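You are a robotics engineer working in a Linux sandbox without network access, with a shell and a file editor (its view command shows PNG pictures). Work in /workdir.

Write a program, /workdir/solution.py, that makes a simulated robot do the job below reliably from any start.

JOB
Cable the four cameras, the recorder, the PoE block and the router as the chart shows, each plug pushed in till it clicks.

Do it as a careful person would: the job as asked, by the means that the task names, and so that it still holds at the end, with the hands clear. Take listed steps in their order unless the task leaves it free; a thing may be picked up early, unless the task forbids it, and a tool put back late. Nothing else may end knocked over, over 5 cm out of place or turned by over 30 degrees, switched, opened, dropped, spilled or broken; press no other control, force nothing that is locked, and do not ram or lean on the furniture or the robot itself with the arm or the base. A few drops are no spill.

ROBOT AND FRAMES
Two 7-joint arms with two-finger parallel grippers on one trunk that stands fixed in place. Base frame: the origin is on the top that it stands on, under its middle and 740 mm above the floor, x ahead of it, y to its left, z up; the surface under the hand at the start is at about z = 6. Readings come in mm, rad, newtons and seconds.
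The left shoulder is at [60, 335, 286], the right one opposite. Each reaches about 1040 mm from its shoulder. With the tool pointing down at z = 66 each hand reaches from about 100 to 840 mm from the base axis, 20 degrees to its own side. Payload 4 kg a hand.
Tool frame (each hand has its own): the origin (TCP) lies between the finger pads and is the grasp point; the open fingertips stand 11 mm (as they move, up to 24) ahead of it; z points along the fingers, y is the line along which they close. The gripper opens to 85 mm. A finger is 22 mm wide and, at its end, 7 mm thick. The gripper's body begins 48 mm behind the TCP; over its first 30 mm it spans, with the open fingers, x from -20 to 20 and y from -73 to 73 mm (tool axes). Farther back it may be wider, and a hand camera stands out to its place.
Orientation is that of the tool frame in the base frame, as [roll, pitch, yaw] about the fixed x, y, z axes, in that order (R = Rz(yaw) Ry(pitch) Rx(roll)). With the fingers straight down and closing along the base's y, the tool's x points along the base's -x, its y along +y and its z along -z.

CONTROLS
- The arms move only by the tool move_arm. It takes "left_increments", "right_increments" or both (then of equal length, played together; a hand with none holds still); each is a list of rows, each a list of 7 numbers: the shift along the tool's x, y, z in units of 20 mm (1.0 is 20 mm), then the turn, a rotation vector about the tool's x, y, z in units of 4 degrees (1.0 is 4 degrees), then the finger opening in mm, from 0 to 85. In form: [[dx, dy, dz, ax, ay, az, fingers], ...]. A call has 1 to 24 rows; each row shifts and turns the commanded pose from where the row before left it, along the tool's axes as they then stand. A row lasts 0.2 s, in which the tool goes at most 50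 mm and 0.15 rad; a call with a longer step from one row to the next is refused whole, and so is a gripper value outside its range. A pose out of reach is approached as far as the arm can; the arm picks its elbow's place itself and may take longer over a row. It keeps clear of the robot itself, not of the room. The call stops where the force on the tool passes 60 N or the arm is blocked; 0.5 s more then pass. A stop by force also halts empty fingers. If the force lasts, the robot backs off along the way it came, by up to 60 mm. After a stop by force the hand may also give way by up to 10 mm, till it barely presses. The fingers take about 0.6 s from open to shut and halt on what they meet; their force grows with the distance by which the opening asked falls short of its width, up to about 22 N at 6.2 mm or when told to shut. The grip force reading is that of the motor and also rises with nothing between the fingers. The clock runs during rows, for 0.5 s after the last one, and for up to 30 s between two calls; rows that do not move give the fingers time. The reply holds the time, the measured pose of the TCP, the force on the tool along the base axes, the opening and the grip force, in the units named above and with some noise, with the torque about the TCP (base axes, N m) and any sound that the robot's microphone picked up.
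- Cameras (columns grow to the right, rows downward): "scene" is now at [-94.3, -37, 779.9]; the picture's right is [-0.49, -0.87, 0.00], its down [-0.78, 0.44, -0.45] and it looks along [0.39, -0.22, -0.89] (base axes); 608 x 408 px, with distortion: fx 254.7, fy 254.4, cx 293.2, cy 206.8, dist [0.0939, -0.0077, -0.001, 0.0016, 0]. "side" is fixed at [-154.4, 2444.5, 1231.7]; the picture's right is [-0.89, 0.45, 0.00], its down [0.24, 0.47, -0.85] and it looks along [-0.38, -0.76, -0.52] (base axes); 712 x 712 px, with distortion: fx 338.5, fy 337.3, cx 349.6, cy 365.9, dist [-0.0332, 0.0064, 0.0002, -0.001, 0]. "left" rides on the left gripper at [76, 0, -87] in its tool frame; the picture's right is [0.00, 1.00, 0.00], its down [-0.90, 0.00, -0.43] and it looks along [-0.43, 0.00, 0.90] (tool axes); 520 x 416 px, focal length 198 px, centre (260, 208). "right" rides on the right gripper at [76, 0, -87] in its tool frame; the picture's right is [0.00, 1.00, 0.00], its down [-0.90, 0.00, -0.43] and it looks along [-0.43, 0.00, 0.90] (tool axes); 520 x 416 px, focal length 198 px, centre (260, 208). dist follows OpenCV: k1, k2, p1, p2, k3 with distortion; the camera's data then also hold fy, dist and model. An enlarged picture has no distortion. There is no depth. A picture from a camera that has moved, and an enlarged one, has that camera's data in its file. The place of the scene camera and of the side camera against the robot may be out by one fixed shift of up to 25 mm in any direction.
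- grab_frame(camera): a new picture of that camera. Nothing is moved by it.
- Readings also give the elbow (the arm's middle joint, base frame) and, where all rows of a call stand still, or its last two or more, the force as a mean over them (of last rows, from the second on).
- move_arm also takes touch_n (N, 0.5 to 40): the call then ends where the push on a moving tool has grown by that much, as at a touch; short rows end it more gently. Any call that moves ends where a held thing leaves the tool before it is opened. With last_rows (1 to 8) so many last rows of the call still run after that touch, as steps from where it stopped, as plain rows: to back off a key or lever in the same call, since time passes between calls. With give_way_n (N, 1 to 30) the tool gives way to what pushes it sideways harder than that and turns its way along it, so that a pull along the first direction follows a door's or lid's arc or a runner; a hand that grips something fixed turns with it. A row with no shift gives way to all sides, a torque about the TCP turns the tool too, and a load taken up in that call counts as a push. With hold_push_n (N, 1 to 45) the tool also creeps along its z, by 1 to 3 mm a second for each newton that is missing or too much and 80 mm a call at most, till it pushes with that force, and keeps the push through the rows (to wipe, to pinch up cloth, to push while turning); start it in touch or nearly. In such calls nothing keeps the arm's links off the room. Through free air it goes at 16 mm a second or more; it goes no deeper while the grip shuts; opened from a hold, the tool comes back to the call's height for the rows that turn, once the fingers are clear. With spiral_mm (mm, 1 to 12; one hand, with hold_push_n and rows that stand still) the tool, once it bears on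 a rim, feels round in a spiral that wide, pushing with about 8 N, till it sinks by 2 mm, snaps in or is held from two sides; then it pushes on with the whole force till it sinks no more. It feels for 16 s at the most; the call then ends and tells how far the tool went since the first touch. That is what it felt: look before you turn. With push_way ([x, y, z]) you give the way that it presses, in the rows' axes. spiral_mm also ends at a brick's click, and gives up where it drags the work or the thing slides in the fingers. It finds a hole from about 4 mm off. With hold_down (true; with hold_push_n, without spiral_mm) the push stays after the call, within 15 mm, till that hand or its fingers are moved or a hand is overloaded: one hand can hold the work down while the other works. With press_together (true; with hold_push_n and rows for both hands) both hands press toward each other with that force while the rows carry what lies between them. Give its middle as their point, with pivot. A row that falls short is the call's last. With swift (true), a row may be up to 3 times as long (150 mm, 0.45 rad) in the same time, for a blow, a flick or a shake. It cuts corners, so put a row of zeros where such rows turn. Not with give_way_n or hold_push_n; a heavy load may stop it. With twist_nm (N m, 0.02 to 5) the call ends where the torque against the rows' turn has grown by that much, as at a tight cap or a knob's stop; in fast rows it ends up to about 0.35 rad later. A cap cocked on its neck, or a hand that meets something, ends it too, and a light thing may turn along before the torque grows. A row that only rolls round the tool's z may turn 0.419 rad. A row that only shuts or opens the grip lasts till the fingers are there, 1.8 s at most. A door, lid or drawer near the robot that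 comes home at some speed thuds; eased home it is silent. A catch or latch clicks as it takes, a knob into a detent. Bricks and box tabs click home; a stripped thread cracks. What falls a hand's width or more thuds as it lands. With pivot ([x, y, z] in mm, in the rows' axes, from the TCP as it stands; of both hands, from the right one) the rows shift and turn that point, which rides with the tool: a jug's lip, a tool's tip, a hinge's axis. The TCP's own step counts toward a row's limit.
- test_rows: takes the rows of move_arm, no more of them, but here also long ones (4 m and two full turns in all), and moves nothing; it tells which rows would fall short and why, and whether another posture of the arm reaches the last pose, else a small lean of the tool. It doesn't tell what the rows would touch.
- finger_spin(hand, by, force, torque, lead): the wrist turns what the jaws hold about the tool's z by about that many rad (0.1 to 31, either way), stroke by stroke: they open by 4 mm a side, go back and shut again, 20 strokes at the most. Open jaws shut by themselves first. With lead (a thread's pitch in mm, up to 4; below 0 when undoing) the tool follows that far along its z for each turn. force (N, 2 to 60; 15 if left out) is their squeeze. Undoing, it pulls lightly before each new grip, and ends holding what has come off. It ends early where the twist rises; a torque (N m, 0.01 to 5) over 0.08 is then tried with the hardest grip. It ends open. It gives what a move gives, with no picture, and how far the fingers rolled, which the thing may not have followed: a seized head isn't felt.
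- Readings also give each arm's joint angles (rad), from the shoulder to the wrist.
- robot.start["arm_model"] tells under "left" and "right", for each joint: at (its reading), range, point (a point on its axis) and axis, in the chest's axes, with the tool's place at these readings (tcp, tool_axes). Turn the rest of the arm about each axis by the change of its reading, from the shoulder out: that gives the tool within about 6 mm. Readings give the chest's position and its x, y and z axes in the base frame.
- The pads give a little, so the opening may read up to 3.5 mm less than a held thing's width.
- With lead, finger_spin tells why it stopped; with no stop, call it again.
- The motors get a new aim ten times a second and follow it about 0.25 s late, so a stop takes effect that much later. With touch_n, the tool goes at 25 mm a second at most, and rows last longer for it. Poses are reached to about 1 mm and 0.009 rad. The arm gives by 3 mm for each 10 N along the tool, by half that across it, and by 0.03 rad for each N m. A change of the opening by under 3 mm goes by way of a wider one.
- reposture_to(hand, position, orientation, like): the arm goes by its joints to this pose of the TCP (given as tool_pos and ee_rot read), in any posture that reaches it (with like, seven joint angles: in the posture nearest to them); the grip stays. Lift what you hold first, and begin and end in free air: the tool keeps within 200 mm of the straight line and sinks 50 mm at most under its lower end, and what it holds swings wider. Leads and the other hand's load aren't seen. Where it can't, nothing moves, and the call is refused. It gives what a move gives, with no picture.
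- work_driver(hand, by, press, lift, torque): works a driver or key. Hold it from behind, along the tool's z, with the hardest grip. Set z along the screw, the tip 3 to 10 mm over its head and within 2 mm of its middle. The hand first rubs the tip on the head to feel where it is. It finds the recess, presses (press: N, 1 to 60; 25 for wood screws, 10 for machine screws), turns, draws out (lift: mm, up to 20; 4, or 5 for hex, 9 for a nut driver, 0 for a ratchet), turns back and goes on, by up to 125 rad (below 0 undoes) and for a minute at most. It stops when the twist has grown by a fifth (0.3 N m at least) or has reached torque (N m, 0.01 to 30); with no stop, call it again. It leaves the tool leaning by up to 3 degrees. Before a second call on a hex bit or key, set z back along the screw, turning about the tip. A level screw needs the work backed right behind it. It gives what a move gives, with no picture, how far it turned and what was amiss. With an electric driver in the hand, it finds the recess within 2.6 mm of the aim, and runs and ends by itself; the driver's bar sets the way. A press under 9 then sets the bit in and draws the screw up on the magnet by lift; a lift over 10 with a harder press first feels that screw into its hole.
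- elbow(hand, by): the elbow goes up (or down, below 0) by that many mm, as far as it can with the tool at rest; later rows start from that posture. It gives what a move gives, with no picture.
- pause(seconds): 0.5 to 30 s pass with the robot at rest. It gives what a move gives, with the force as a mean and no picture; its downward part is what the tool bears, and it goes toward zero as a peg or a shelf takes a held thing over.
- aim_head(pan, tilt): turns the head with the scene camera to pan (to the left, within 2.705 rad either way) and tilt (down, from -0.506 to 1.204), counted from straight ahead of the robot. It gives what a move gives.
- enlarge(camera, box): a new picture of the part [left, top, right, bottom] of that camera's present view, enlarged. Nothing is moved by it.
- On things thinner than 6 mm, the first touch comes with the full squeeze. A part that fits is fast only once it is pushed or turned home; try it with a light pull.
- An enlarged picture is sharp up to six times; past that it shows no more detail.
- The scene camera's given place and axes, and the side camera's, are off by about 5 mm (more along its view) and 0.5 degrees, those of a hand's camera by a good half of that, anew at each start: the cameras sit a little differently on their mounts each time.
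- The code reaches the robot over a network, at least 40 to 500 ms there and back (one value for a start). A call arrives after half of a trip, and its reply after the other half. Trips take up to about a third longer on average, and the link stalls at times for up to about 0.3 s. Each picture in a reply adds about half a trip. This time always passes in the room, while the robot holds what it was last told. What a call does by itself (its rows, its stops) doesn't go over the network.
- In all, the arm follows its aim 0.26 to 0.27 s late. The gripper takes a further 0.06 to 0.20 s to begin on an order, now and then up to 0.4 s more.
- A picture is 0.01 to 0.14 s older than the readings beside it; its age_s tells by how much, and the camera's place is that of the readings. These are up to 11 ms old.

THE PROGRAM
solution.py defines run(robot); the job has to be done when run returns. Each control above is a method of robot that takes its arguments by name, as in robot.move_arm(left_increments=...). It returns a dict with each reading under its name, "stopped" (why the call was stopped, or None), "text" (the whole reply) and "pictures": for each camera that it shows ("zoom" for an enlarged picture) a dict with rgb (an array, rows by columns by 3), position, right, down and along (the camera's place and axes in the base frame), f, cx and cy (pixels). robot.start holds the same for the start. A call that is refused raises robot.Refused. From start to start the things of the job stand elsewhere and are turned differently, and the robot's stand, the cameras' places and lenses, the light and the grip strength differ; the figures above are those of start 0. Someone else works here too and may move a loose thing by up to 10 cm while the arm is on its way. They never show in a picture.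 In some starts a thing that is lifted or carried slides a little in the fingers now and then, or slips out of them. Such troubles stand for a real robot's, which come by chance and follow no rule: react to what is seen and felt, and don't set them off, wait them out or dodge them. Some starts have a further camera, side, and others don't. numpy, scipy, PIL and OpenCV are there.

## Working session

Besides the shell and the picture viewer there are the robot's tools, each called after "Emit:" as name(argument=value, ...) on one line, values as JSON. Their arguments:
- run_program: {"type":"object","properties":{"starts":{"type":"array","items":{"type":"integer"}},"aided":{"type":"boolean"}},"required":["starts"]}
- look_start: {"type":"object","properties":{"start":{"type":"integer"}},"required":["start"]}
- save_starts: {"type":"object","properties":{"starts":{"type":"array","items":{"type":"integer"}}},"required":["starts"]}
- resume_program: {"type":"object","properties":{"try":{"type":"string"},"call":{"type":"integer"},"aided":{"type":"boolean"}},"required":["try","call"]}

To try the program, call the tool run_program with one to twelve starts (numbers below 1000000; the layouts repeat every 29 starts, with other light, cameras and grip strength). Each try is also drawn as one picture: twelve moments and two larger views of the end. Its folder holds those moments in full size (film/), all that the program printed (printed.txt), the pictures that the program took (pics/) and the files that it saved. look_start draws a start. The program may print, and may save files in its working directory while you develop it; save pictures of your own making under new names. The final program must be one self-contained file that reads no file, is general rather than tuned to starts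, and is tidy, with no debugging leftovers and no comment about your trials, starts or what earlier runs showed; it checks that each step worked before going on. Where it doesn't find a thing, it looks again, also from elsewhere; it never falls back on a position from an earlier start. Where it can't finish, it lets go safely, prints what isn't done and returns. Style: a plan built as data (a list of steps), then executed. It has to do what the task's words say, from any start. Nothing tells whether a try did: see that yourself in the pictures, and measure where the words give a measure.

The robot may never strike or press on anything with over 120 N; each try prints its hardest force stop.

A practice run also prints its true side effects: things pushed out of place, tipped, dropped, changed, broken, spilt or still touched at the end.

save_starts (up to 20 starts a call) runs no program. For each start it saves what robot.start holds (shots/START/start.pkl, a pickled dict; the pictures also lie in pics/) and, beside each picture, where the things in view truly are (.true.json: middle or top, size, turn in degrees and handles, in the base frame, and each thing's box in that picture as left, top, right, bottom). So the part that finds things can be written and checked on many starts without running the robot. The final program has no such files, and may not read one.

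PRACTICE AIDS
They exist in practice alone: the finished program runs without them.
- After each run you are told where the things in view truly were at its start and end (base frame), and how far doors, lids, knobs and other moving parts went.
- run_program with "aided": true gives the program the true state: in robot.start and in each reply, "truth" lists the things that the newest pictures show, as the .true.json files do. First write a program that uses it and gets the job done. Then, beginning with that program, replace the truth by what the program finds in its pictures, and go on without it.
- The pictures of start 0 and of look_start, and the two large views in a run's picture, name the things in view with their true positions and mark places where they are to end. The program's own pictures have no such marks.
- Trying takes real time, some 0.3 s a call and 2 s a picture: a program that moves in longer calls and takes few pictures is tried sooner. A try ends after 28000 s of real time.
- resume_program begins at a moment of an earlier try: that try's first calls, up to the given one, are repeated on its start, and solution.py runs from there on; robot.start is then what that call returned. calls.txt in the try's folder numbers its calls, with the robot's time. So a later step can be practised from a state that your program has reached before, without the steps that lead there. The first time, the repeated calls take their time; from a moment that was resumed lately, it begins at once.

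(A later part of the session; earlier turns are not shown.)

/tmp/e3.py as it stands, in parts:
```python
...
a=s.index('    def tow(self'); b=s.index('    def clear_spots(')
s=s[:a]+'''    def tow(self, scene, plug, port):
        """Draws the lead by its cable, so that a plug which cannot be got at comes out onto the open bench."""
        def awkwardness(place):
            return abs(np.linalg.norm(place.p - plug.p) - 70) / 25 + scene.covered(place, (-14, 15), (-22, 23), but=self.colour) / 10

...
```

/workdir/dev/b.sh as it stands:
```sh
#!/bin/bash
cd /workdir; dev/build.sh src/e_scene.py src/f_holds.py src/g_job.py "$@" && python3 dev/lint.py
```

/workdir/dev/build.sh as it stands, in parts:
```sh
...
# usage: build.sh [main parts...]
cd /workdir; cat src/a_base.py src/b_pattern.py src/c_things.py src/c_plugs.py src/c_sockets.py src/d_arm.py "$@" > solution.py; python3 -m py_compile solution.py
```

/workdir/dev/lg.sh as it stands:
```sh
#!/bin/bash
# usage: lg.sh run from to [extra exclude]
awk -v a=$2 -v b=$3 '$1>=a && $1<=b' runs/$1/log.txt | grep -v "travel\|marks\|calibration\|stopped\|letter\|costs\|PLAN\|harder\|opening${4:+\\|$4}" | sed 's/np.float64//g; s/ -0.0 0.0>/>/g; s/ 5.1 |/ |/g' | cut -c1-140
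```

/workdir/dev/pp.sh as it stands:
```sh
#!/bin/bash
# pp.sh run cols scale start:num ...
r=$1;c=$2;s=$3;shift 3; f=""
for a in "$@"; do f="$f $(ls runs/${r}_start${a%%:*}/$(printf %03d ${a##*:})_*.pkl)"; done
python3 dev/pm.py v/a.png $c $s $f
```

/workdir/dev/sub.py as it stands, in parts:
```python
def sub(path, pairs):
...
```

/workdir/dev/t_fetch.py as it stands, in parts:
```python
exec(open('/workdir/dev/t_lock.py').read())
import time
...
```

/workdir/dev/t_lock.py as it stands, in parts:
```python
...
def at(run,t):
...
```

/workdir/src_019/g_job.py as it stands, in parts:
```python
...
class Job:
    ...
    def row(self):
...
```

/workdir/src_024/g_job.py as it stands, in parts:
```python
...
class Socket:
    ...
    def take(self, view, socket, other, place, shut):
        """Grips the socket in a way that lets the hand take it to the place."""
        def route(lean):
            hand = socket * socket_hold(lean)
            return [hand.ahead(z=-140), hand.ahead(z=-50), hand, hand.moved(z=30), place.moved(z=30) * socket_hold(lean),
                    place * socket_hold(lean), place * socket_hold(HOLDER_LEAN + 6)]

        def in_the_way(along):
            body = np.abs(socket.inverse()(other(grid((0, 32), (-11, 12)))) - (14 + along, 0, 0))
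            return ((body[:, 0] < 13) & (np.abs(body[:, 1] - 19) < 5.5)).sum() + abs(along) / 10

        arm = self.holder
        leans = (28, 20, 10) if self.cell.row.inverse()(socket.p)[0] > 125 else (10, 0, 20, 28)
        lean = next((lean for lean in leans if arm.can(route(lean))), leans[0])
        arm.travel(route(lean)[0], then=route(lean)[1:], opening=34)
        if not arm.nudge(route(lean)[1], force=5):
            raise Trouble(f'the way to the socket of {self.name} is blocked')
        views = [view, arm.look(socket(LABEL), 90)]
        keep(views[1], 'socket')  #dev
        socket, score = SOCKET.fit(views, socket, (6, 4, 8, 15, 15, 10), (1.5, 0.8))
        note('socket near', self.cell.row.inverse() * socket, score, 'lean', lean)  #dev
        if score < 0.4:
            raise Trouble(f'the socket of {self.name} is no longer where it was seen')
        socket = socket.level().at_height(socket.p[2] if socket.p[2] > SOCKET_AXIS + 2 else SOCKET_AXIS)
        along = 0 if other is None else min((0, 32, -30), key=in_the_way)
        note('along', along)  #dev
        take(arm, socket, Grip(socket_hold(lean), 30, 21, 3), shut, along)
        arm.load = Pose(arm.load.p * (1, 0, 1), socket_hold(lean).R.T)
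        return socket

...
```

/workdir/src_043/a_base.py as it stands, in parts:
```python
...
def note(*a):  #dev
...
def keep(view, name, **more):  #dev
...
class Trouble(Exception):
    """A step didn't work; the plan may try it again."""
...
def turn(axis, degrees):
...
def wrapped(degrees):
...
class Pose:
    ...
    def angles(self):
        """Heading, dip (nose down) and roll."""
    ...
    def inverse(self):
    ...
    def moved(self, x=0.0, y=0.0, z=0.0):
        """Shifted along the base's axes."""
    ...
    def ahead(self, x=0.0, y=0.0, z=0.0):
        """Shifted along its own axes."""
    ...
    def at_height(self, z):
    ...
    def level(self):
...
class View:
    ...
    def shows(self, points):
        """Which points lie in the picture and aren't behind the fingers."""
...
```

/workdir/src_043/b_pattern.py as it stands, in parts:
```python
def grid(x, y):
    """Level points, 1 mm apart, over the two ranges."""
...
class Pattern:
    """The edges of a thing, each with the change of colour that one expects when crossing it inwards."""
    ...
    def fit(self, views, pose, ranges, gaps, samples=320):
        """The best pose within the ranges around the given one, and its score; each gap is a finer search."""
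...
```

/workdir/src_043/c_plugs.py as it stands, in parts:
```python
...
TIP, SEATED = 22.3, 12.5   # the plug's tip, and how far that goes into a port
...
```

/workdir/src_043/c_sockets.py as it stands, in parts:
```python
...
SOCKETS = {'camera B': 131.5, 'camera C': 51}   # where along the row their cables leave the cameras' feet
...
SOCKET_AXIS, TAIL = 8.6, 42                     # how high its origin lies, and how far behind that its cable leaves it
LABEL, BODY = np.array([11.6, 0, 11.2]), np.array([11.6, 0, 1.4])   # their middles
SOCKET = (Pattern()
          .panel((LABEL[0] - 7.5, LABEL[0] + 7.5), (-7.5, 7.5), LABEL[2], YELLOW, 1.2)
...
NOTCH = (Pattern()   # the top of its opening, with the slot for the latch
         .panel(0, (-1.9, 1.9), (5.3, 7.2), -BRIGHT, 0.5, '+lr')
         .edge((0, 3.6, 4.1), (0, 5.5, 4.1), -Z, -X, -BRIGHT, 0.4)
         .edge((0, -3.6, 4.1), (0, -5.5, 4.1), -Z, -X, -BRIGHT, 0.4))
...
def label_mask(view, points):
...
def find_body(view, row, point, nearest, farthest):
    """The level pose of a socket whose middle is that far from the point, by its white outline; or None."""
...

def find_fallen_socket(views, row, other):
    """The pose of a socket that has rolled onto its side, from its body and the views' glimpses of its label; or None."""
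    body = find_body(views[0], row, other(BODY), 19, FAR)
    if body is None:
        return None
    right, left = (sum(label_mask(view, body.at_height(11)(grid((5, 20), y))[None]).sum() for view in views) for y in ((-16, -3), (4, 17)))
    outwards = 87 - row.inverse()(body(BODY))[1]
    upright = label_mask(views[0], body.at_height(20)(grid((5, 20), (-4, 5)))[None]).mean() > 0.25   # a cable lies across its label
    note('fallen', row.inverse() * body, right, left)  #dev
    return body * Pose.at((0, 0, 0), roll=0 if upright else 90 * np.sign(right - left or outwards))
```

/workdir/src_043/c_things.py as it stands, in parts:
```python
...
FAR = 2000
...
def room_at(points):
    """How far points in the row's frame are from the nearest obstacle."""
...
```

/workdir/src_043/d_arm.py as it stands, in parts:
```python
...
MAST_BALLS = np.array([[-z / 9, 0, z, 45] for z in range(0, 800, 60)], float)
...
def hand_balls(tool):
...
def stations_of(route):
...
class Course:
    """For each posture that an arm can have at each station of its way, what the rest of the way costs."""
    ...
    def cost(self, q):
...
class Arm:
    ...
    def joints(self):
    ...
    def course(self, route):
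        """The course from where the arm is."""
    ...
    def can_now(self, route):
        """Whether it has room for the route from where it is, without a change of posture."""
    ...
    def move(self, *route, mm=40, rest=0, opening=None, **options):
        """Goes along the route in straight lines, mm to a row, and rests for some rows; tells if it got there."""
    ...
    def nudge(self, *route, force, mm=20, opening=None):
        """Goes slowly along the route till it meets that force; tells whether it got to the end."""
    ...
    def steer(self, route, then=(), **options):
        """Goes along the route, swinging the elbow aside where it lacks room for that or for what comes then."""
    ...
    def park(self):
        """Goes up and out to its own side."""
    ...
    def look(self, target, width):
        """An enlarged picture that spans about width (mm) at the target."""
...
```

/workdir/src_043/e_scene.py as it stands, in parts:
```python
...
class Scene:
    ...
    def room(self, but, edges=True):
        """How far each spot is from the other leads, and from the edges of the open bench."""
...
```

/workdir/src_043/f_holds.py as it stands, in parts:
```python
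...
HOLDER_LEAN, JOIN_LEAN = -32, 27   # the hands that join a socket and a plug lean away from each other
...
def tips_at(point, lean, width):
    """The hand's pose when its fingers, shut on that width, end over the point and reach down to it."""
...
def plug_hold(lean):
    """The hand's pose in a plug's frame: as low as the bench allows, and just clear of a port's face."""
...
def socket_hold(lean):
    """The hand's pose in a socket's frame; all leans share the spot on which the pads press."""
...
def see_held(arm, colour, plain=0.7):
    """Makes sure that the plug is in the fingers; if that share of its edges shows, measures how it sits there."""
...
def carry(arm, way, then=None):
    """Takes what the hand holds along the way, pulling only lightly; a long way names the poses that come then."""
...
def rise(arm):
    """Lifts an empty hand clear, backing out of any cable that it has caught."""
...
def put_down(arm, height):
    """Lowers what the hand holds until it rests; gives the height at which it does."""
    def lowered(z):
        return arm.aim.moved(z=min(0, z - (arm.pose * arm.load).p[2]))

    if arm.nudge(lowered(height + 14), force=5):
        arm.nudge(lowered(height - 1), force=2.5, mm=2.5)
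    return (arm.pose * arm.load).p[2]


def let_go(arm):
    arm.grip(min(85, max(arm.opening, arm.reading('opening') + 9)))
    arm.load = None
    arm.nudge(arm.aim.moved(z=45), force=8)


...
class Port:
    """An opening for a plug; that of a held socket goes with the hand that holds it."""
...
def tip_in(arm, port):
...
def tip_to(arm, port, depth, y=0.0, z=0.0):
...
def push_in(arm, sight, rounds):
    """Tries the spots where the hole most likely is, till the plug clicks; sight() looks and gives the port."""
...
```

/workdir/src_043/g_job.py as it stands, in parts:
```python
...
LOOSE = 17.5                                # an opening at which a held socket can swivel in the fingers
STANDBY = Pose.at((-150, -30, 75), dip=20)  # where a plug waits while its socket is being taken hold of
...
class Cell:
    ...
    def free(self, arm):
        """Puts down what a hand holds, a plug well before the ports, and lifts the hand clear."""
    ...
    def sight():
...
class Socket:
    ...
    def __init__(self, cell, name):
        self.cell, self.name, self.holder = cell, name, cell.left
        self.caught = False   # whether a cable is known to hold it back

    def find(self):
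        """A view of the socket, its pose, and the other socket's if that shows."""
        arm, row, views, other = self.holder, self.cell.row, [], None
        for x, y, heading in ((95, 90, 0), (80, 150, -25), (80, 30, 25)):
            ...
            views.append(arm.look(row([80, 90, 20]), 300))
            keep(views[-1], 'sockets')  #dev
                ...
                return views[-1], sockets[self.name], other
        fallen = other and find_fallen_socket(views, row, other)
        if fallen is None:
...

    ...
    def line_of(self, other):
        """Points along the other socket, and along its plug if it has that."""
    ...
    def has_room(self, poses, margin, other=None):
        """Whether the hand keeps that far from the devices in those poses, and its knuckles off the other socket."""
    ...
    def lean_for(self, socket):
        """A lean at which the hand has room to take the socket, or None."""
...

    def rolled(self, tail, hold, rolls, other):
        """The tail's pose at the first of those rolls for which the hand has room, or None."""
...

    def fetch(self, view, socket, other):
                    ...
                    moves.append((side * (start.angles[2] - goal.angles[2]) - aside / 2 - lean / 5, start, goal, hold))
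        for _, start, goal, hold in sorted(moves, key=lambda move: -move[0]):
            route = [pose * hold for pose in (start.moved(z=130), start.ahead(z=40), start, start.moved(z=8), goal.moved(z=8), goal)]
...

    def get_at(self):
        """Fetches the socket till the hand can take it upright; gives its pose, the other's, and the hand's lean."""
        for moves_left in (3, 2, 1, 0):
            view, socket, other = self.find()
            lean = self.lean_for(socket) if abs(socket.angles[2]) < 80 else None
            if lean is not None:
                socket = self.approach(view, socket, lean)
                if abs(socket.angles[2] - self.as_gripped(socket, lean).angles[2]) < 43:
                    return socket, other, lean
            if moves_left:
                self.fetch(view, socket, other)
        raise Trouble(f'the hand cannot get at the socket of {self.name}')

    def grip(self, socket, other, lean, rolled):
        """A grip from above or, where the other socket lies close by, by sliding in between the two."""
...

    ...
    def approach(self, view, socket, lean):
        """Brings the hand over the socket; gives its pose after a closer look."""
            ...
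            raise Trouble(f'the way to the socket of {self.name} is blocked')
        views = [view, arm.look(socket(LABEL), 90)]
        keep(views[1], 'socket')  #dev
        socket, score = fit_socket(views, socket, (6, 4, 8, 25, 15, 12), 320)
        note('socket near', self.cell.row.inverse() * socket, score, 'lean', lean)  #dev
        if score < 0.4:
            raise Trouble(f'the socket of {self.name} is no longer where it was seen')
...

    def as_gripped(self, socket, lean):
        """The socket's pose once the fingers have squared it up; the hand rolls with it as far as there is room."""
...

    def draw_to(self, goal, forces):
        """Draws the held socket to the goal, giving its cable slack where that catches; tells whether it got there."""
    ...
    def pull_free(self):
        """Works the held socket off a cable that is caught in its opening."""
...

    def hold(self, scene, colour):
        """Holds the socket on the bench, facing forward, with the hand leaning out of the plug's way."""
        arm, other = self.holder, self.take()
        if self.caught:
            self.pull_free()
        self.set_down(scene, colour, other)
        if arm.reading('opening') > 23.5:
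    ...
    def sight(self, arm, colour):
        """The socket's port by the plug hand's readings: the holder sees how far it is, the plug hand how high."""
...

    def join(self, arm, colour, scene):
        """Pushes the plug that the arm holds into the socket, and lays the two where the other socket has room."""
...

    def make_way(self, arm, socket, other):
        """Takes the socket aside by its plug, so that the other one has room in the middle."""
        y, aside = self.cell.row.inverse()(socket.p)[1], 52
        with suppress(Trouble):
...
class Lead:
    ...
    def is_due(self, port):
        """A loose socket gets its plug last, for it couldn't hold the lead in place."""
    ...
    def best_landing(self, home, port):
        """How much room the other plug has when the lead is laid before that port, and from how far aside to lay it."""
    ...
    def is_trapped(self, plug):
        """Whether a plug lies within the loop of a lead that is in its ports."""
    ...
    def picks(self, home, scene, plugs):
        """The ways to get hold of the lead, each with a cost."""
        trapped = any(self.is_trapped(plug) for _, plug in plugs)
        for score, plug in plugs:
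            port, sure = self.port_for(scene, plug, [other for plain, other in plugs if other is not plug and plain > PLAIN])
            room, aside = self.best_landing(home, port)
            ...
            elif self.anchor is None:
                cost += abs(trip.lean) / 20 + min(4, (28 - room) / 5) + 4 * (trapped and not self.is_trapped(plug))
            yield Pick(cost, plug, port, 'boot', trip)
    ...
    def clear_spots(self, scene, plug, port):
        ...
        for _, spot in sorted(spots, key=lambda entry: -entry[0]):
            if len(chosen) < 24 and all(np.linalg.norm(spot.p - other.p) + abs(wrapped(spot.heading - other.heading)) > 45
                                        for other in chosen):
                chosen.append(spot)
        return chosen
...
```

```bash
cd /workdir && for s in 91 133 100; do echo $s $(grep "#[0-9]* \(sockets\|holder\|parted\)" runs/043_start$s/log.txt | awk '{printf "%d%s%s ",$1,$2,substr($3,1,1)}'); done;  dev/lg.sh 043_start91 1556 1700 'steered\|entry\|repost\|#.*survey\|take \|LEEWAY' | cut -c1-130 | head -60; dev/lg.sh 043_start100 1235 1305 'entry' | cut -c1-150; grep "travel" runs/043_start100/log.txt | awk '$1>1235 && $1<1305'
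```

```text
91 125#14s 744#55s 786#58s 813#61p 849#62h 860#64h 881#65s 1415#106s 1445#109s 1449#111s 1452#113s 1455#115s 1548#123s 1576#126p 1612#127h 1623#129h 1651#131h 1698#133s 1724#137s 1747#141s 1773#145s 1776#147s 1801#151s 1825#154s 1849#158s
133 122#14s 261#25s 314#28p 337#30s 368#34s 391#37s 412#40p 453#41h 464#43h 482#44s 484#45s 488#46s 737#69s 742#70s 745#71s 768#73s 770#74s 773#75s 799#79s 823#81s 828#82s 831#83s 858#85s 906#89s 945#94s 947#95s 950#96s 970#100s 972#101s 975#102s 1011#106s 1075#112s 1108#115s 1145#120s 1164#124s 1167#125s 1171#126s 1204#130s 1206#132s 1226#136s 1228#137s 1231#138s 1251#142s 1253#143s 1256#144s 1295#148s 1297#149s 1300#150s 1303#152s 1305#153s 1308#154s 1328#158s 1330#159s 1333#160s 1352#164s 1354#165s 1358#166s 1396#170s 1414#173s 1461#178s
100 123#14s 256#24s 282#27p 314#28h 324#30h 350#31s 656#53s 690#55s 719#57s 752#61s 779#65s 805#67s 826#69s 894#72h 904#74h
1556.5 #124 socket
1556.5 socket near <149.2 111.5 12.0 | 39.2 1.9 -16.0> 0.75 lean 38
1556.5 gripped as True <149.0 111.8 10.9 | 39.2>
1571.0 #125 raised
1576.1 PULLED True
1576.1 #126 parted
1583.2 landed <18.3 110.2 11.1 | 0.2 -0.2 -0.0> [0.9, -0.1, -0.4]
1596.0    press 33.6 [1.8, 0.2, 1.3]
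1597.9    press 31.9 [1.4, -0.2, 2.5]
1599.8    press 31.4 [0.6, 0.4, 2.5]
1601.6    press 29.2 [0.8, 0.4, 2.7]
1603.5    press 29.0 [0.5, 1.1, 4.9]
1605.3    press 26.9 [-0.6, -1.6, 4.7]
1607.2    press 26.8 [0.7, 0.6, 5.5]
1609.0    press 26.7 [-0.4, 0.2, 9.1]
1610.9 pressed <-0.4 -0.7 -7.4 | 0.0 0.6 0.1> [0.3, 1.1, 7.7]
1612.7 #127 holder
1612.7 socket held <-3.4 -0.5 0.0 | -0.8> 0.8 1.0 front 4.24
1623.9 #128 held_orange
1623.9 held orange <1.4 -0.6 2.5 | -1.4 3.2 -0.2> 0.42 0.38 front 1.41
1623.9 #129 holder
1623.9 socket held <-0.1 -0.1 0.0 | 0.0> 0.8 1.0 front 4.32
1623.9 plug from holder <-5.6 0.5 -0.0 | 0.6> 0.65 0.62
1623.9 notch <0.0 0.3 -2.3 | 0.0> 0.8
1628.6 probe [0.0, 0.0] [1.7, 1.93, 2.24] [-2.5, -0.7, 4.9] [0.8, 0.7, 5.5]
1630.6 poke [0.0, 0.0] [1.27, 1.28, 2.43] [0.2, -0.6, 0.9] 0
1633.4 probe [0.0, 0.0] [1.75, 1.79, 2.12] [-3.5, -1.5, 2.4] [2.7, 0.2, -0.5]
1635.4 poke [0.0, 0.0] [1.5, 0.45, 1.93] [-1.0, -0.4, 2.4] 0
1638.1 probe [0.0, 0.0] [1.87, -0.12, 1.85] [-4.8, -1.8, 8.8] [1.4, 0.1, -0.7]
1640.8 probe [0.0, 0.0] [2.06, 0.08, 2.25] [-6.7, -1.1, 10.9] [3.6, 0.2, -0.4]
1643.6 probe [0.0, 0.0] [2.06, -0.06, 2.15] [-9.0, -2.6, 12.6] [3.1, 0.4, 0.0]
1646.3 probe [0.0, 0.0] [2.14, 0.12, 1.9] [-11.6, -4.0, 15.5] [5.1, 2.0, -0.9]
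1649.1 probe [0.0, 0.0] [2.1, 0.22, 1.84] [-12.1, -5.1, 16.8] [5.2, 1.4, -0.1]
1651.8 #130 held_orange
1651.8 held orange <-0.2 -0.3 0.0 | -2.8 2.1 -1.0> 0.41 0.36 front 1.5
1651.8 #131 holder
1651.8 socket held <-0.6 -0.0 0.0 | 0.2> 0.8 1.0 front 4.82
1651.8 plug from holder <-6.1 0.3 -0.0 | 1.1> 0.69 0.72
1651.8 notch <0.0 0.7 -2.1 | -0.0 0.0 -0.0> 0.79
1656.5 probe [0.0, 0.0] [1.37, 1.01, 1.79] [-4.7, -1.2, 6.1] [2.6, 0.6, 0.1]
1659.2 probe [0.0, 0.0] [1.31, 1.06, 1.68] [-7.4, -1.0, 10.0] [1.4, 1.5, 0.4]
1661.9 probe [0.0, 0.0] [1.41, 0.81, 1.8] [-11.2, -1.7, 14.1] [2.7, 0.9, -0.4]
1664.5 probe [0.0, 0.0] [1.67, 1.01, 1.54] [-13.7, -0.8, 15.9] [2.9, 0.7, -1.1]
1667.2 probe [0.0, 0.0] [1.66, 0.85, 1.53] [-16.4, -0.6, 20.3] [3.7, 0.1, -0.6]
1669.8 probe [0.0, 0.0] [1.95, 0.63, 1.8] [-18.7, -1.3, 19.7] [6.4, 1.4, -0.6]
1672.7 probe [0.0, 0.0] [2.01, 0.46, 1.72] [-20.6, -2.6, 24.2] [6.5, 0.7, -0.8]
1674.5 TROUBLE the plug did not click
1695.4 #132 held_orange
1695.4 held orange <-0.5 -0.3 0.5 | -0.2 0.1 -1.2> 0.33 0.35 front 2.01
1698.4 #133 sockets
1698.4 socket <19.0 73.3 9.3 | 11.0 -0.2 22.0> 0.79
1698.4 socket <54.7 152.1 8.7 | -33.0 -0.3 -11.7> 0.76
1698.4 FETCH <95.6 128.5 10.4 | -36.0> <73.1 111.0 12.6 | 0.0> 0.0
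1238.4    steered right [-1.66, -0.61, -1.07, 2.1, 2.6, -1.4, 0.78] [0.04, 0.04, -0.02, -0.0, 0.03, 0.04, -0.06]
1241.0    steered right [-1.69, -0.56, -1.01, 2.08, 2.66, -1.41, 0.85] [0.05, 0.05, -0.01, -0.0, 0.03, 0.03, -0.07]
1243.8    steered right [-1.75, -0.52, -0.96, 2.05, 2.72, -1.42, 0.93] [0.01, 0.01, -0.0, 0.0, 0.0, 0.01, -0.01]
1243.8 #96 survey
1243.8 plugs pink [(0.56, <-120.6 -332.1 5.0 | 6.2>)]
1248.3    steered right [-1.56, -0.4, -0.94, 2.05, 2.82, -1.34, 0.73] [0.06, 0.03, 0.02, -0.0, 0.03, 0.01, -0.04]
1251.9    steered right [-1.12, -0.41, -0.81, 2.09, 2.84, -1.35, 0.42] [0.04, 0.02, 0.01, 0.0, 0.01, 0.01, -0.03]
1253.4 #97 survey
1253.4 plugs pink [(0.61, <-121.0 -331.7 5.0 | 6.7>), (0.55, <-140.6 -226.6 5.0 | 12.5>)]
1253.4 pick 6.88 camera D <-121.0 -331.7 5.0 | 6.7> boot None
1258.0    steered right [-1.12, -0.6, -0.87, 2.08, 2.69, -1.48, 0.39] [0.04, 0.03, -0.0, 0.0, 0.02, 0.03, -0.05]
1262.5    steered right [-1.52, -0.48, -1.04, 1.84, 2.73, -1.56, 0.09] [0.03, 0.03, -0.01, -0.0, 0.02, 0.02, -0.04]
1265.2    steered right [-1.65, -0.47, -1.11, 1.77, 2.72, -1.6, 0.02] [0.03, 0.03, -0.01, 0.0, 0.02, 0.02, -0.03]
1267.7    steered right [-1.79, -0.47, -1.18, 1.69, 2.71, -1.64, -0.06] [0.02, 0.02, -0.01, -0.0, 0.02, 0.01, -0.03]
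1269.1    NO WAY BEYOND left
1269.1    DRIFT left [165.81, 416.44, -24.38, 178.32]
1269.1 TROUBLE the left arm has no room for its way
1269.1 ADVANCE pink ['PoE block 1', 'camera D'] call 517
1272.4    steered right [-1.94, -0.55, -1.15, 1.68, 2.64, -1.69, 0.11] [0.02, 0.02, -0.02, 0.0, 0.02, 0.02, -0.03]
1275.9    steered right [-1.91, -0.61, -1.02, 1.87, 2.63, -1.62, 0.63] [0.04, 0.04, -0.02, -0.0, 0.03, 0.03, -0.06]
1278.6    steered right [-1.8, -0.55, -0.98, 1.99, 2.69, -1.49, 0.83] [0.05, 0.04, -0.01, -0.0, 0.03, 0.03, -0.06]
1281.3    steered right [-1.75, -0.52, -0.96, 2.05, 2.72, -1.42, 0.93] [0.0, 0.0, -0.0, -0.0, 0.0, -0.0, -0.0]
1281.3 #98 survey
1281.3 plugs pink [(0.55, <-120.6 -332.1 5.0 | 6.5>)]
1285.9    steered right [-1.48, -0.48, -0.89, 2.08, 2.77, -1.4, 0.72] [0.01, 0.01, -0.0, -0.0, 0.01, 0.01, -0.01]
1289.4    steered right [-1.12, -0.41, -0.81, 2.09, 2.84, -1.35, 0.42] [0.04, 0.02, 0.01, -0.0, 0.02, 0.01, -0.03]
1291.0 #99 survey
1291.0 plugs pink [(0.61, <-120.7 -331.4 5.0 | 6.8>)]
1291.0 pick 10.78 camera D <-120.7 -331.4 5.0 | 6.8> boot None
1295.5    steered right [-1.12, -0.6, -0.87, 2.09, 2.69, -1.48, 0.39] [0.05, 0.03, -0.0, 0.0, 0.02, 0.02, -0.05]
1298.6    steered right [-1.52, -0.48, -1.04, 1.84, 2.73, -1.56, 0.09] [0.03, 0.03, -0.01, 0.0, 0.02, 0.02, -0.04]
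1301.3    steered right [-1.65, -0.47, -1.1, 1.77, 2.72, -1.6, 0.02] [0.02, 0.02, -0.0, 0.0, 0.01, 0.01, -0.02]
1302.9    NO WAY BEYOND left
1302.9    DRIFT left [165.71, 416.44, -23.87, 178.34]
1302.9 TROUBLE the left arm has no room for its way
1302.9 ADVANCE pink ['PoE block 1', 'camera D'] call 539
1243.8    travel right <239.8 -229.5 290.0 | 180.0 -0.0 180.0> cost 13.45
1253.4    travel right <370.0 -330.0 380.0 | 135.0 -0.0 180.0> cost 9.25
1269.1    travel left <299.1 -222.6 128.0 | -173.2 -0.0 180.0> cost 20129.09
1269.1    travel right <280.6 -364.4 290.0 | 180.0 -0.0 180.0> cost 11.65
1281.3    travel right <239.8 -229.5 290.0 | 180.0 -0.0 180.0> cost 13.66
1291.0    travel right <370.0 -330.0 380.0 | 135.0 -0.0 180.0> cost 9.33
1302.9    travel left <299.3 -222.2 128.0 | -173.1 -0.0 180.0> cost 20127.87
1302.9    travel right <280.6 -364.4 290.0 | 180.0 -0.0 180.0> cost 11.78
```

```bash
cd /workdir && dev/pp.sh 043 5 0.74 91:106 91:128 91:129 91:133 91:137 133:44 133:69 133:85 133:106 133:178 100:53 100:57 100:65 100:69 100:74
```

```text
(1920, 921)
```

View /workdir/v/a.png

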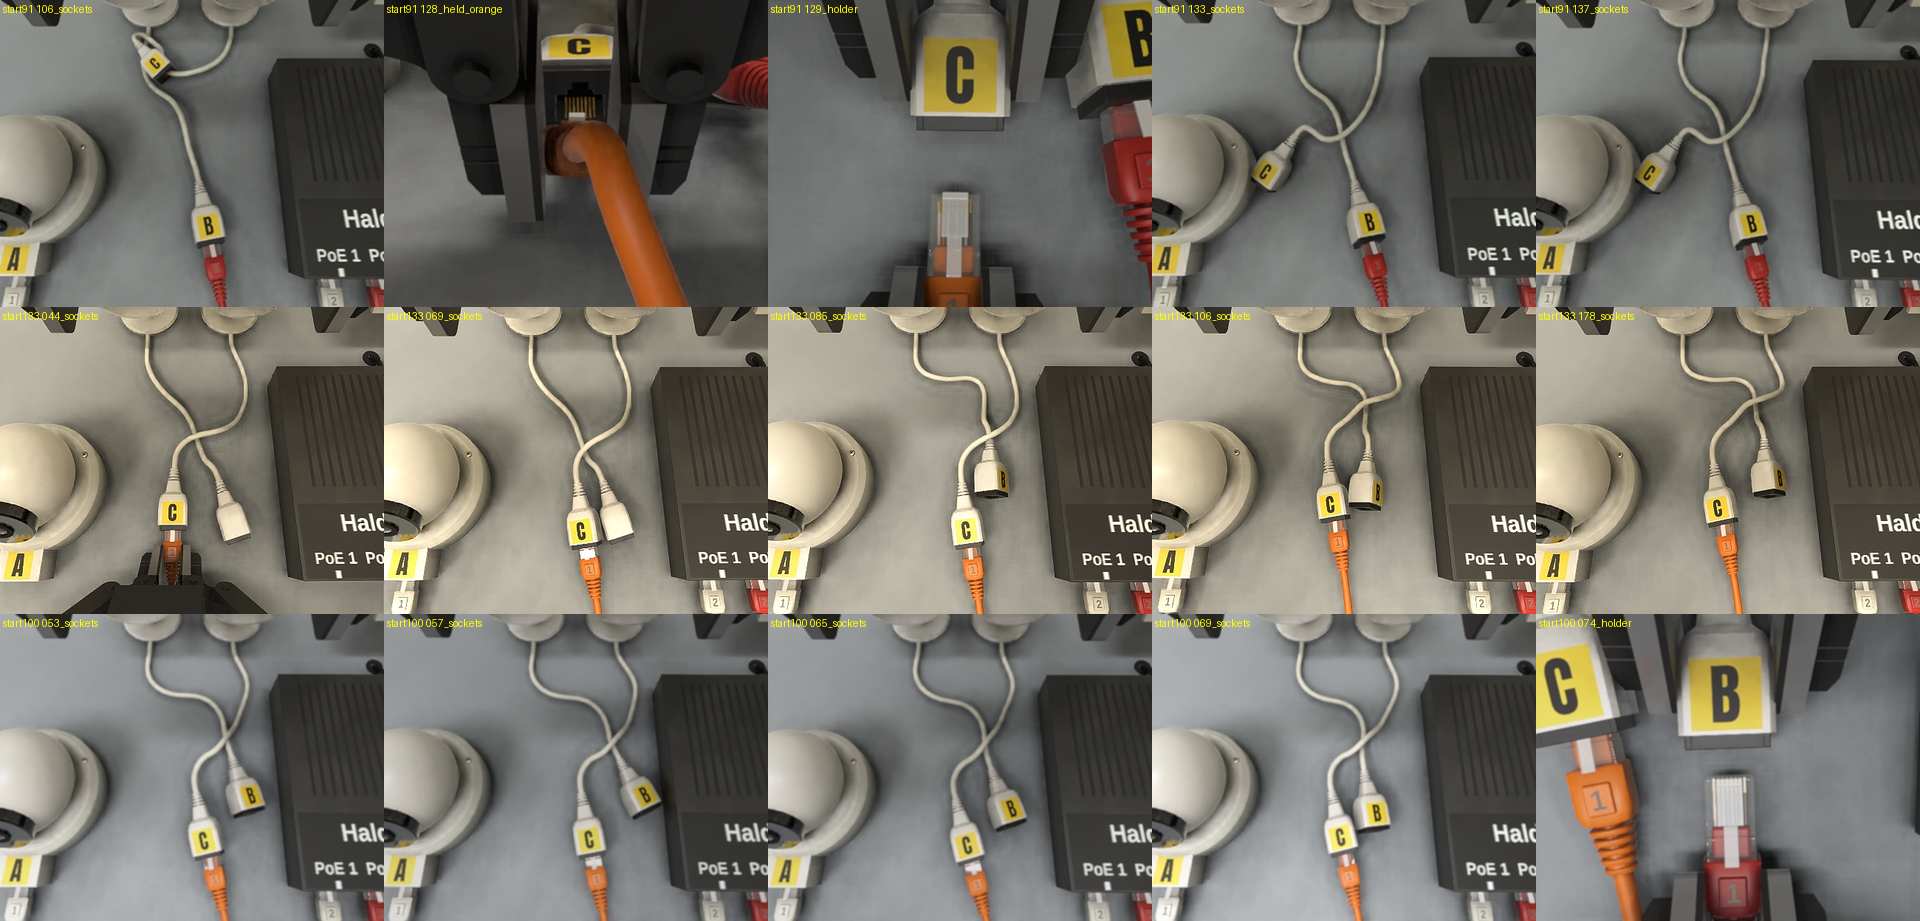

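```bash
cd /workdir && cat dev/t_lock.py | head -40; grep "held orange\|inspect orange\|take right\|touched" runs/043_start91/log.txt | awk '$1>1500 && $1<1630' | cut -c1-120;  grep -h "plug from holder" runs/043_start*/log.txt | awk '{printf "%s ",$5}'; echo; grep -h " notch" runs/043_start*/log.txt | awk '{printf "(%s %s %s) ",$4,$5,$NF}'; echo;  grep -h " probe" runs/043_start*/log.txt | awk '{printf "%s%s ",$5,$8}' | cut -c1-900
```

```text
exec(open('/workdir/dev/t_reach.py').read().split("if __name__")[0])
def traces(run):
    out=[]; f=open(f'/workdir/runs/{run}/trace.pkl','rb')
    while True:
        try: out.append(pickle.load(f))
        except EOFError: return out
def at(run,t):
    k=int(run.split('start')[1])%29; j=mk(k); c=j.cell
    r=[x for x in traces(run) if x[3]['time']<=t+.06][-1][3]
    for h in('left','right'): c.robot.put(h,np.array(r[h+'_joint angles']))
    c.reply=dict(c.robot.r)
    for a in(c.left,c.right): a.aim=a.pose
    return j,c
def why(arm,route):
    co=arm.course(route); q=arm.joints; print('cost',co.cost(q),'best',co.costs[0].min())
    P,E=arm.chain.postures(co.stations); rooms=arm.rooms(P,E,co.stations,arm.other.body()).reshape(-1,*co.postures.shape[:2])
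    now=co.nearest(0,q)
    for i,s in enumerate(co.stations):
        now=co.nearest(i,q); print(i,s,now,rooms[:,i,now].round(),co.postures[i,now].round(2),'aim',co.aims[i,now],round(co.costs[i,now])); q=co.postures[i,co.aims[i,now]]
def loud():
    globals()['note']=lambda *a: print(*[np.round(x,2) if isinstance(x,(np.ndarray,float)) else x for x in a])
1527.8 inspect orange <-76.9 -18.4 10.3 | -10.1 21.8 -1.5> 0.36 0.18 0.31
1535.5 take right 14.2 [-0.13, 0.9, 0.68] [-0.2, -0.2, 1.5] 2.3
1538.5 held orange <0.6 -0.3 2.1 | -4.4 7.6 0.3> 0.3 0.24 front 1.81
1623.9 held orange <1.4 -0.6 2.5 | -1.4 3.2 -0.2> 0.42 0.38 front 1.41
<1.1 <1.6 <0.7 <1.4 <0.9 <0.9 <0.9 <1.3 <1.4 <1.4 <-0.1 <1.3 <2.2 <1.5 <1.6 <0.6 <0.6 <3.2 <-5.6 <-6.1 <1.1 <1.2 <0.9 <1.1 
(-0.1 0.4 0.81) (0.1 0.5 0.79) (0.2 2.4 0.79) (0.1 0.4 0.8) (-0.1 2.4 0.79) (0.0 0.8 0.79) (0.2 0.5 0.79) (0.3 1.1 0.78) (-0.0 2.2 0.8) (0.1 0.9 0.8) (0.1 0.4 0.8) (-0.1 0.1 0.79) (-0.3 0.4 0.77) (-0.1 1.3 0.76) (-0.3 0.4 0.77) (-0.2 0.3 0.78) (-0.1 0.3 0.76) (0.0 0.9 0.78) (0.3 -2.3 0.8) (0.7 -2.1 0.79) (0.0 0.5 0.78) (0.2 0.8 0.79) (-0.4 0.3 0.78) (-0.2 0.3 0.75) 
[0.1,[-3.7, [0.04,[-4.3, [4.04,[0.2, [5.05,[0.4, [5.01,[-0.3, [-0.97,[-5.5, [6.78,[-1.1, [10.86,[5.4, [3.9,[-0.6, [3.7,[-0.3, [4.34,[-1.2, [3.33,[0.0, [4.14,[-0.6, [0.05,[-4.4, [5.21,[-0.3, [0.02,[-2.5, [4.62,[-0.8, [3.56,[-0.7, [2.82,[0.1, [4.79,[-0.1, [4.4,[0.7, [3.44,[0.6, [-0.46,[-5.5, [7.41,[-1.8, [1.7,[-2.5, [1.75,[-3.5, [1.87,[-4.8, [2.06,[-6.7, [2.06,[-9.0, [2.14,[-11.6, [2.1,[-12.1, [1.37,[-4.7, [1.31,[-7.4, [1.41,[-11.2, [1.67,[-13.7, [1.66,[-16.4, [1.95,[-18.7, [2.01,[-20.6, [3.98,[1.0, [3.82,[-1.1, [-0.16,[-2.2, [0.24,[-3.4, [-0.02,[-3.0, [4.38,[0.7, 
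```

```bash
cd /workdir && cat > dev/t_aloft.py <<'E'
exec(open('/workdir/dev/t_lock.py').read())
import re as _re
for run in ('043_start133','043_start130','043_start100','043_start106','043_start110','043_start91'):
    L=[l for l in open(f'/workdir/runs/{run}/log.txt') if 'socket near' in l]
    t=float(L[-1].split()[0])
    j,c=at(run,t); print(run,t,c.row, c.right.joints.round(1), c.left.joints.round(1))
    l0,r0=c.left.joints,c.right.joints
    for pos,roll in (((30,75,58),45),((30,70,70),35),((30,80,58),55)):
      for lean in (10,20):
        c.robot.put('left',l0); c.robot.put('right',r0); c.reply=dict(c.robot.r)
        for a in(c.left,c.right): a.aim=a.pose
        goal=c.row*Pose.at(pos,roll=roll)
        load=socket_hold(lean).inverse()*Pose.at(BODY,roll=90).ahead(*-BODY)
        route=[p*load.inverse() for p in (goal*Pose.at((0,0,0),roll=90-roll),goal)]
        balls=hand_balls(route[-1]); gap=(room_at(c.row.inverse()(balls[:,:3]))-balls[:,3]).min()
        cl=c.left.course(route).cost(c.left.joints)
        try: c.left.steer(route,mm=21)
        except Trouble as e: print(e)
        rr=[p*plug_hold(JOIN_LEAN) for p in (goal.ahead(-TIP-70),goal.ahead(-TIP-10),goal.ahead(SEATED-TIP))]
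        co=c.right.course(rr)
        print('  ',pos,roll,lean,'gap',round(gap),'left',round(cl),'right',round(co.cost(c.right.joints)),round(co.costs[0].min()))
E
timeout 280 python3 dev/t_aloft.py 2>&1 | tail -50
```

```text
043_start133 1423.6 <364.0 3.0 0.0 | 0.0 -0.0 0.0> [ 1.1  0.4 -0.2  2.2  0.4  0.5  1.6] [ 0.3  0.6 -0.6  2.  -2.4 -0.6 -1. ]
   (30, 75, 58) 45 10 gap 9 left 5 right 30432 30430
the left arm has no room for its way
   (30, 75, 58) 45 20 gap 17 left 757 right 120922 120920
   (30, 70, 70) 35 10 gap 9 left 18 right 105 103
   (30, 70, 70) 35 20 gap 17 left 577 right 112 111
   (30, 80, 58) 55 10 gap 17 left 3 right 70765 70729
   (30, 80, 58) 55 20 gap 23 left 212 right 70775 70738
043_start130 647.0 <414.0 53.0 0.0 | 0.0 -0.0 0.0> [ 1.1  0.5 -0.2  2.   0.5  0.6  1.5] [ 0.4  0.6 -0.2  1.9  0.5  0.6  2.1]
   (30, 75, 58) 45 10 gap 9 left 48 right 45 44
   (30, 75, 58) 45 20 gap 17 left 8 right 53 52
   (30, 70, 70) 35 10 gap 9 left 270 right 41 39
   (30, 70, 70) 35 20 gap 17 left 6 right 50 49
   (30, 80, 58) 55 10 gap 17 left 3 right 82 82
   (30, 80, 58) 55 20 gap 23 left 5 right 91 91
043_start100 833.5 <364.0 103.0 0.0 | 0.0 -0.0 0.0> [ 1.2  0.5 -0.1  1.9  0.3  0.7  1.6] [0.5 0.5 0.  2.2 0.3 0.4 2.2]
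   (30, 75, 58) 45 10 gap 9 left 40 right 42 40
   (30, 75, 58) 45 20 gap 17 left 389 right 51 49
   (30, 70, 70) 35 10 gap 9 left 297 right 41 39
   (30, 70, 70) 35 20 gap 17 left 319 right 50 48
   (30, 80, 58) 55 10 gap 17 left 8 right 42 42
   (30, 80, 58) 55 20 gap 23 left 375 right 51 51
043_start106 599.5 <414.0 154.0 0.0 | 0.0 -0.0 0.0> [ 1.2  0.6 -0.   1.7  0.2  0.8  1.8] [-0.2  0.7 -0.6  1.9  0.7  0.6  2.5]
   (30, 75, 58) 45 10 gap 9 left 97 right 41 39
   (30, 75, 58) 45 20 gap 17 left 3 right 50 49
the left arm has no room for its way
   (30, 70, 70) 35 10 gap 9 left 10014 right 39 37
   (30, 70, 70) 35 20 gap 17 left 2 right 50 48
   (30, 80, 58) 55 10 gap 17 left 9 right 41 41
   (30, 80, 58) 55 20 gap 23 left 2 right 49 49
043_start110 623.8 <414.0 154.0 0.0 | 0.0 -0.0 0.0> [ 1.2  0.6 -0.1  1.7  0.3  0.8  1.7] [-0.   0.6 -0.4  1.9  0.6  0.6  2. ]
   (30, 75, 58) 45 10 gap 9 left 99 right 42 40
   (30, 75, 58) 45 20 gap 17 left 3 right 51 50
the left arm has no room for its way
   (30, 70, 70) 35 10 gap 9 left 10014 right 198 196
   (30, 70, 70) 35 20 gap 17 left 2 right 50 49
   (30, 80, 58) 55 10 gap 17 left 8 right 42 40
   (30, 80, 58) 55 20 gap 23 left 2 right 51 50
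043_start91 1556.5 <414.0 3.0 0.0 | 0.0 -0.0 0.0> [ 0.7  0.5 -0.5  2.1 -2.6 -0.6 -1.6] [ 0.8  0.8 -0.   1.8  1.   0.8  0.9]
   (30, 75, 58) 45 10 gap 9 left 23 right 10156 153
   (30, 75, 58) 45 20 gap 17 left 7 right 10166 163
the left arm has no room for its way
   (30, 70, 70) 35 10 gap 9 left 25 right 73 48
   (30, 70, 70) 35 20 gap 17 left 5 right 81 56
   (30, 80, 58) 55 10 gap 17 left 6 right 40332 30328
   (30, 80, 58) 55 20 gap 23 left 2 right 40342 30338
```

```bash
cd /workdir && python3 - <<'E'
exec(open('dev/sub.py').read())
s=open('src/g_job.py').read()
a=s.index("    def rolled(self, tail"); b=s.index("        for _, start, goal, hold in sorted(moves")
s=s[:a]+'''    def rolled(self, tail, hold, other):
        """The tail's pose, rolled if the hand needs that for room; or None."""
        poses = (tail * Pose.at((0, 0, 0), roll=roll) for roll in (0, -10, 10, -20, 20))
        return next((pose for pose in poses if self.has_room([pose * hold], 1, other)), None)

    def fetch(self, view, socket, other):
        """Takes the socket by its round tail to the open bench."""
        arm, moves = self.holder, []
        tail = (find_body(view, self.cell.row, socket(BODY), 0, 11) or socket.level()).ahead(TAIL).at_height(10.5)
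        for lean, y in itertools.product((0, 20, 35), range(51, 124, 6)):
            hold, place = tips_at((0, 0, -4), lean, 6), self.place(y).ahead(TAIL + 6, 0, 4)
            start, goal = self.rolled(tail, hold, other), self.rolled(place, hold, other)
            if start and goal and (other is None or cdist(place(grid((-40, 0), (0, 1))), self.line_of(other)).min() > 24):
                moves.append((abs(y - 87) + lean / 2, start, goal, hold))
'''+s[b:]
a=s.index("    def get_at(self)"); b=s.index("    def grip(self, socket")
s=s[:a]+'''    def get_at(self):
        """Fetches the socket till the hand can come over it; gives its pose, the other's, and the hand's lean."""
        for moves_left in (3, 2, 1, 0):
            view, socket, other = self.find()
            lean = self.lean_for(socket.level())
            if lean is not None:
                return self.approach(view, socket, lean), other, lean
            if moves_left:
                self.fetch(view, socket, other)
        raise Trouble(f'the hand cannot get at the socket of {self.name}')

'''+s[b:]
a=s.index("    def as_gripped(self"); b=s.index("    def draw_to(self")
s=s[:a]+'''    def as_gripped(self, socket, roll, lean):
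        """The level side's pose once the fingers have squared the socket up; the hand follows its roll where there is room."""
        def resting(tilt):
            return 10 * np.abs(turn(X, tilt * (abs(roll) > 12))[2]).sum()

        middle = socket(BODY) - resting(roll) * Z
        middle[2] *= middle[2] > 2
        tilts = np.arange(min(abs(roll) - 6, 28), 5, -4) * np.sign(roll) if abs(roll) > 12 else []
        *rolled, level = (Pose.at(middle + resting(tilt) * Z, socket.heading, 0, tilt).ahead(*-BODY) for tilt in (*tilts, 0))
        for pose in rolled:
            way = [pose * socket_hold(lean).moved(z=z) for z in (32, 16, 0)]
            if self.has_room(way, 8) and self.holder.can_now(way):
                return pose
        return level

    def take(self):
        """Takes the socket just off the bench, as it lies; gives the other socket's pose if that shows."""
        arm, (socket, other, lean) = self.holder, self.get_at()
        self.on_side = socket.angles[2] > 47
        roll = socket.angles[2] - 90 * self.on_side
        rolled, socket = self.on_side or abs(roll) > 12, self.as_gripped(socket, roll, lean)
        note('gripped as', rolled, self.on_side, self.cell.row.inverse() * socket)  #dev
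        take(arm, socket, self.grip(socket, other, lean, rolled), shut=0 if rolled or self.caught else LOOSE, spare=4.5 * rolled)
        arm.load = Pose(arm.load.p * (1, 0, 1), socket_hold(lean).R.T)
        carry(arm, [socket.moved(z=32)])
        return other

'''+s[b:]
a=s.index("    def join(self, arm"); b=s.index("    def make_way(self")
s=s[:a]+'''    def meet_on_bench(self, arm, colour, scene, other):
        """Joins an upright socket and the plug that the arm holds."""
        self.hold(scene, colour, other)
        socket = self.holder.pose * self.holder.load
        carry(arm, [socket.ahead(-TIP - 45, 0, 30), socket.ahead(-TIP - 10)])
        push_in(arm, lambda: self.sight(arm, colour), 2)

    def meet_in_air(self, arm, colour):
        """Joins a socket that is held on its side, and the plug; the two hands share the quarter turn between them."""
        def ways(socket):
            return [socket.level() * ON_SIDE, socket], [socket.level().ahead(-TIP - 70), socket.ahead(-TIP - 20), socket]

        def cost(socket):
            return sum(Course(hand, stations_of([hand.aim, *(pose * hand.load.inverse() for pose in way)]), MAST_BALLS).cost(hand.joints)
                       for hand, way in zip((self.holder, arm), ways(socket)))

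        self.holder.load = self.holder.load * ON_SIDE
        places = [self.cell.row * Pose.at((33, y, z), roll=roll) for y, z in ((80, 58), (70, 70), (90, 80)) for roll in (30, 42, 55)]
        note('ALOFT', [round(cost(place)) for place in places])  #dev
        for_socket, for_plug = ways(min(places, key=cost))
        carry(self.holder, for_socket, then=[])
        carry(arm, for_plug[:-1], then=[for_plug[-1].ahead(-TIP)])
        push_in(arm, lambda: self.feel(arm, colour), 3)

    def feel(self, arm, colour):
        """The port of a socket whose label a finger hides: a touch on its face tells how far it is."""
        port = Port(self.holder.pose * self.holder.load, self.holder)
        arm.move(tip_to(arm, port, -12, 0, -4))
        if arm.nudge(tip_to(arm, port, 14, 0, -4), force=3, mm=1.5):
            raise Trouble(f'the socket of {self.name} is not where it should be held')
        note('FELT', tip_in(arm, port))  #dev
        face = port.pose.ahead(tip_in(arm, port)[0])
        for reach in (5, 2):
            arm.move(tip_to(arm, Port(face), -9))
            face, score = NOTCH.fit([see_held(arm, colour, 0.25)], face, (0, reach, reach, 0, 0, 0), (0.8, 0.5))
            note('notch', port.pose.inverse() * face, score)  #dev
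        if score < 0.5:
            raise Trouble(f'the opening of {self.name} does not show')
        self.holder.load = self.holder.pose.inverse() * face
        return Port(face, self.holder)

    def join(self, arm, colour, scene):
        """Pushes the plug that the arm holds into the socket, and lays the two where the other socket has room."""
        for tries_left in (4, 3, 2, 1, 0):
            try:
                other = self.take()
                if self.caught:
                    self.pull_free()
                if self.on_side:
                    self.meet_in_air(arm, colour)
                else:
                    self.meet_on_bench(arm, colour, scene, other)
                break
            except Trouble as trouble:
                note('TROUBLE', trouble)  #dev
                if not tries_left or arm.load is None:
                    raise
            plug = arm.aim * arm.load
            if plug.p[0] > self.cell.row.p[0] - 110:
                carry(arm, [plug.ahead(-25), plug.ahead(-50).at_height(max(plug.p[2], 45)), self.cell.row * STANDBY])
            self.cell.free(self.holder)
            see_held(arm, colour)
        self.cell.seated.add(self.name)
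        let_go(self.holder)
        rise(self.holder)
        if self.on_side:
            self.holder.park()
            put_down(arm, SOCKET_AXIS)
        for name in SOCKETS.keys() - self.cell.seated:
            self.make_way(arm, self.cell.sockets[name])
        self.holder.park()
        let_go(arm)

'''+s[b:]
open('src/g_job.py','w').write(s)
sub('src/g_job.py',[
("sorted(moves, key=lambda move: -move[0])","sorted(moves, key=lambda move: move[0])"),
("    def make_way(self, arm, socket, other):","    def make_way(self, arm, other):"),
("y, aside = self.cell.row.inverse()(socket.p)[1], 52","y, aside = self.cell.row.inverse()(arm.pose(arm.load.p))[1], 52"),
('''    def hold(self, scene, colour):''','''    def hold(self, scene, colour, other):'''),
('''        arm, other = self.holder, self.take()
        if self.caught:
            self.pull_free()
        self.set_down''','''        arm = self.holder
        self.set_down'''),
('''        views = [view, arm.look(socket(LABEL), 90)]
        keep(views[1], 'socket')  #dev
''','''        views = [view, arm.look(socket(LABEL), 90)]
        keep(views[1], 'socket')  #dev
        if socket.angles[2] > 80:
            return socket
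'''),
('''        self.caught = False   # whether a cable is known to hold it back
''','''        self.caught = False    # whether a cable is known to hold it back
        self.on_side = False   # whether it was taken with its label to the right
'''),
("fallen = other and find_fallen_socket(views, row, other)","fallen = other and find_fallen_socket(views[0], row, other)"),
# relay choice
('''        trapped = any(self.is_trapped(plug) for _, plug in plugs)
''','''        trapped = any(self.is_trapped(plug) for _, plug in plugs)
        most_room = max(self.best_landing(home, port)[0] for port in self.open_ports if self.is_due(port))
'''),
("min(4, (28 - room) / 5)","min(4, (most_room - room) / 5)"),
('''            if len(chosen) < 24 and all(np.linalg.norm(spot.p - other.p) + abs(wrapped(spot.heading - other.heading)) > 45
                                        for other in chosen):
''','''            is_new = all(np.linalg.norm(spot.p - other.p) + abs(wrapped(spot.heading - other.heading)) > 45 for other in chosen)
            if len(chosen) < 24 and is_new and not self.is_trapped(spot):
'''),
])
sub('src/f_holds.py',[
('''    if arm.nudge(lowered(height + 14), force=5):
''','''    roll = np.degrees(np.arcsin(arm.aim.R[2, 1]))
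    if abs(roll) > 25:
        about = Pose.at(arm.aim(arm.load.p), (arm.aim * arm.load).heading)
        arm.nudge(about * Pose.at((0, 0, 0), roll=-roll) * about.inverse() * arm.aim, force=9)
    if arm.nudge(lowered(height + 14), force=5):
'''),
('"""Lowers what the hand holds until it rests; gives','"""Rolls the hand level and lowers what it holds until that rests; gives'),
("    arm.nudge(arm.aim.moved(z=45), force=8)\n","    arm.nudge(arm.aim.moved(z=45).ahead(y=-45 * arm.aim.R[2, 1]), force=8)\n"),
])
s=open('src/c_sockets.py').read()
a=s.index("def find_fallen_socket")
s=s[:a]+'''def find_fallen_socket(view, row, other):
    """The pose of a socket whose label doesn't show, as when its cable has rolled it onto its side; or None."""
    body = find_body(view, row, other(BODY), 19, FAR)
    if body is None:
        return None
    covered = label_mask(view, body.at_height(20)(grid((5, 20), (-4, 5)))[None]).mean() > 0.25   # by a cable that lies across it
    note('fallen', row.inverse() * body, covered)  #dev
    return body if covered else body * ON_SIDE
'''
s=s.replace("SOCKET = (Pattern()","ON_SIDE = Pose.at(BODY, roll=90).ahead(*-BODY)\nSOCKET = (Pattern()",1)
open('src/c_sockets.py','w').write(s)
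E
sed -i 's/^            is_new = all(/            if len(chosen) == 24:\n                break\n            is_new = all(/; s/if len(chosen) < 24 and is_new and not/if is_new and not/' src/g_job.py
dev/b.sh; grep -n "" runs/043_start133/calls.txt | awk -F'[ :]+' '{print}' | sed -n '1,3p'; grep -n " 73[0-9]\.\| 74[0-6]\." runs/043_start133/calls.txt | cut -c1-110; ls runs/043_start133/06[6-9]*; grep "held red" runs/043_start133/log.txt | head -5
```

```text
undefined set()
unused defs set()
unknown self/arm attrs set()
unused globals set()
1:1 0.1 s enlarge
2:2 0.4 s enlarge
3:3 2.0 s move_arm
356:356 731.4 s move_arm
357:357 732.4 s move_arm
358:358 735.1 s reposture_to
359:359 737.4 s move_arm
360:360 737.6 s enlarge
361:361 739.3 s move_arm
362:362 741.0 s reposture_to
363:363 742.2 s move_arm
364:364 742.4 s enlarge
365:365 745.4 s move_arm
366:366 745.5 s enlarge
runs/043_start133/066_above_red.pkl
runs/043_start133/067_behind_red.pkl
runs/043_start133/068_held_red.pkl
runs/043_start133/069_sockets.pkl
 646.7 held red <-0.1 -0.3 0.1 | -0.3 1.2 0.0> 0.69 0.95 front 5.96
 695.9 held red <0.0 -0.1 -0.0 | -0.1 -0.4 0.1> 0.74 0.95 front 6.12
 722.4 held red <-0.1 0.1 0.2 | 0.4 5.0 0.1> 0.41 0.48 front 4.27
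 765.7 held red <-0.4 -0.1 -0.0 | 0.4 3.9 0.4> 0.52 0.49 front 4.64
 822.0 held red <-0.4 -0.1 0.1 | 0.3 4.2 0.6> 0.56 0.6 front 4.61
```

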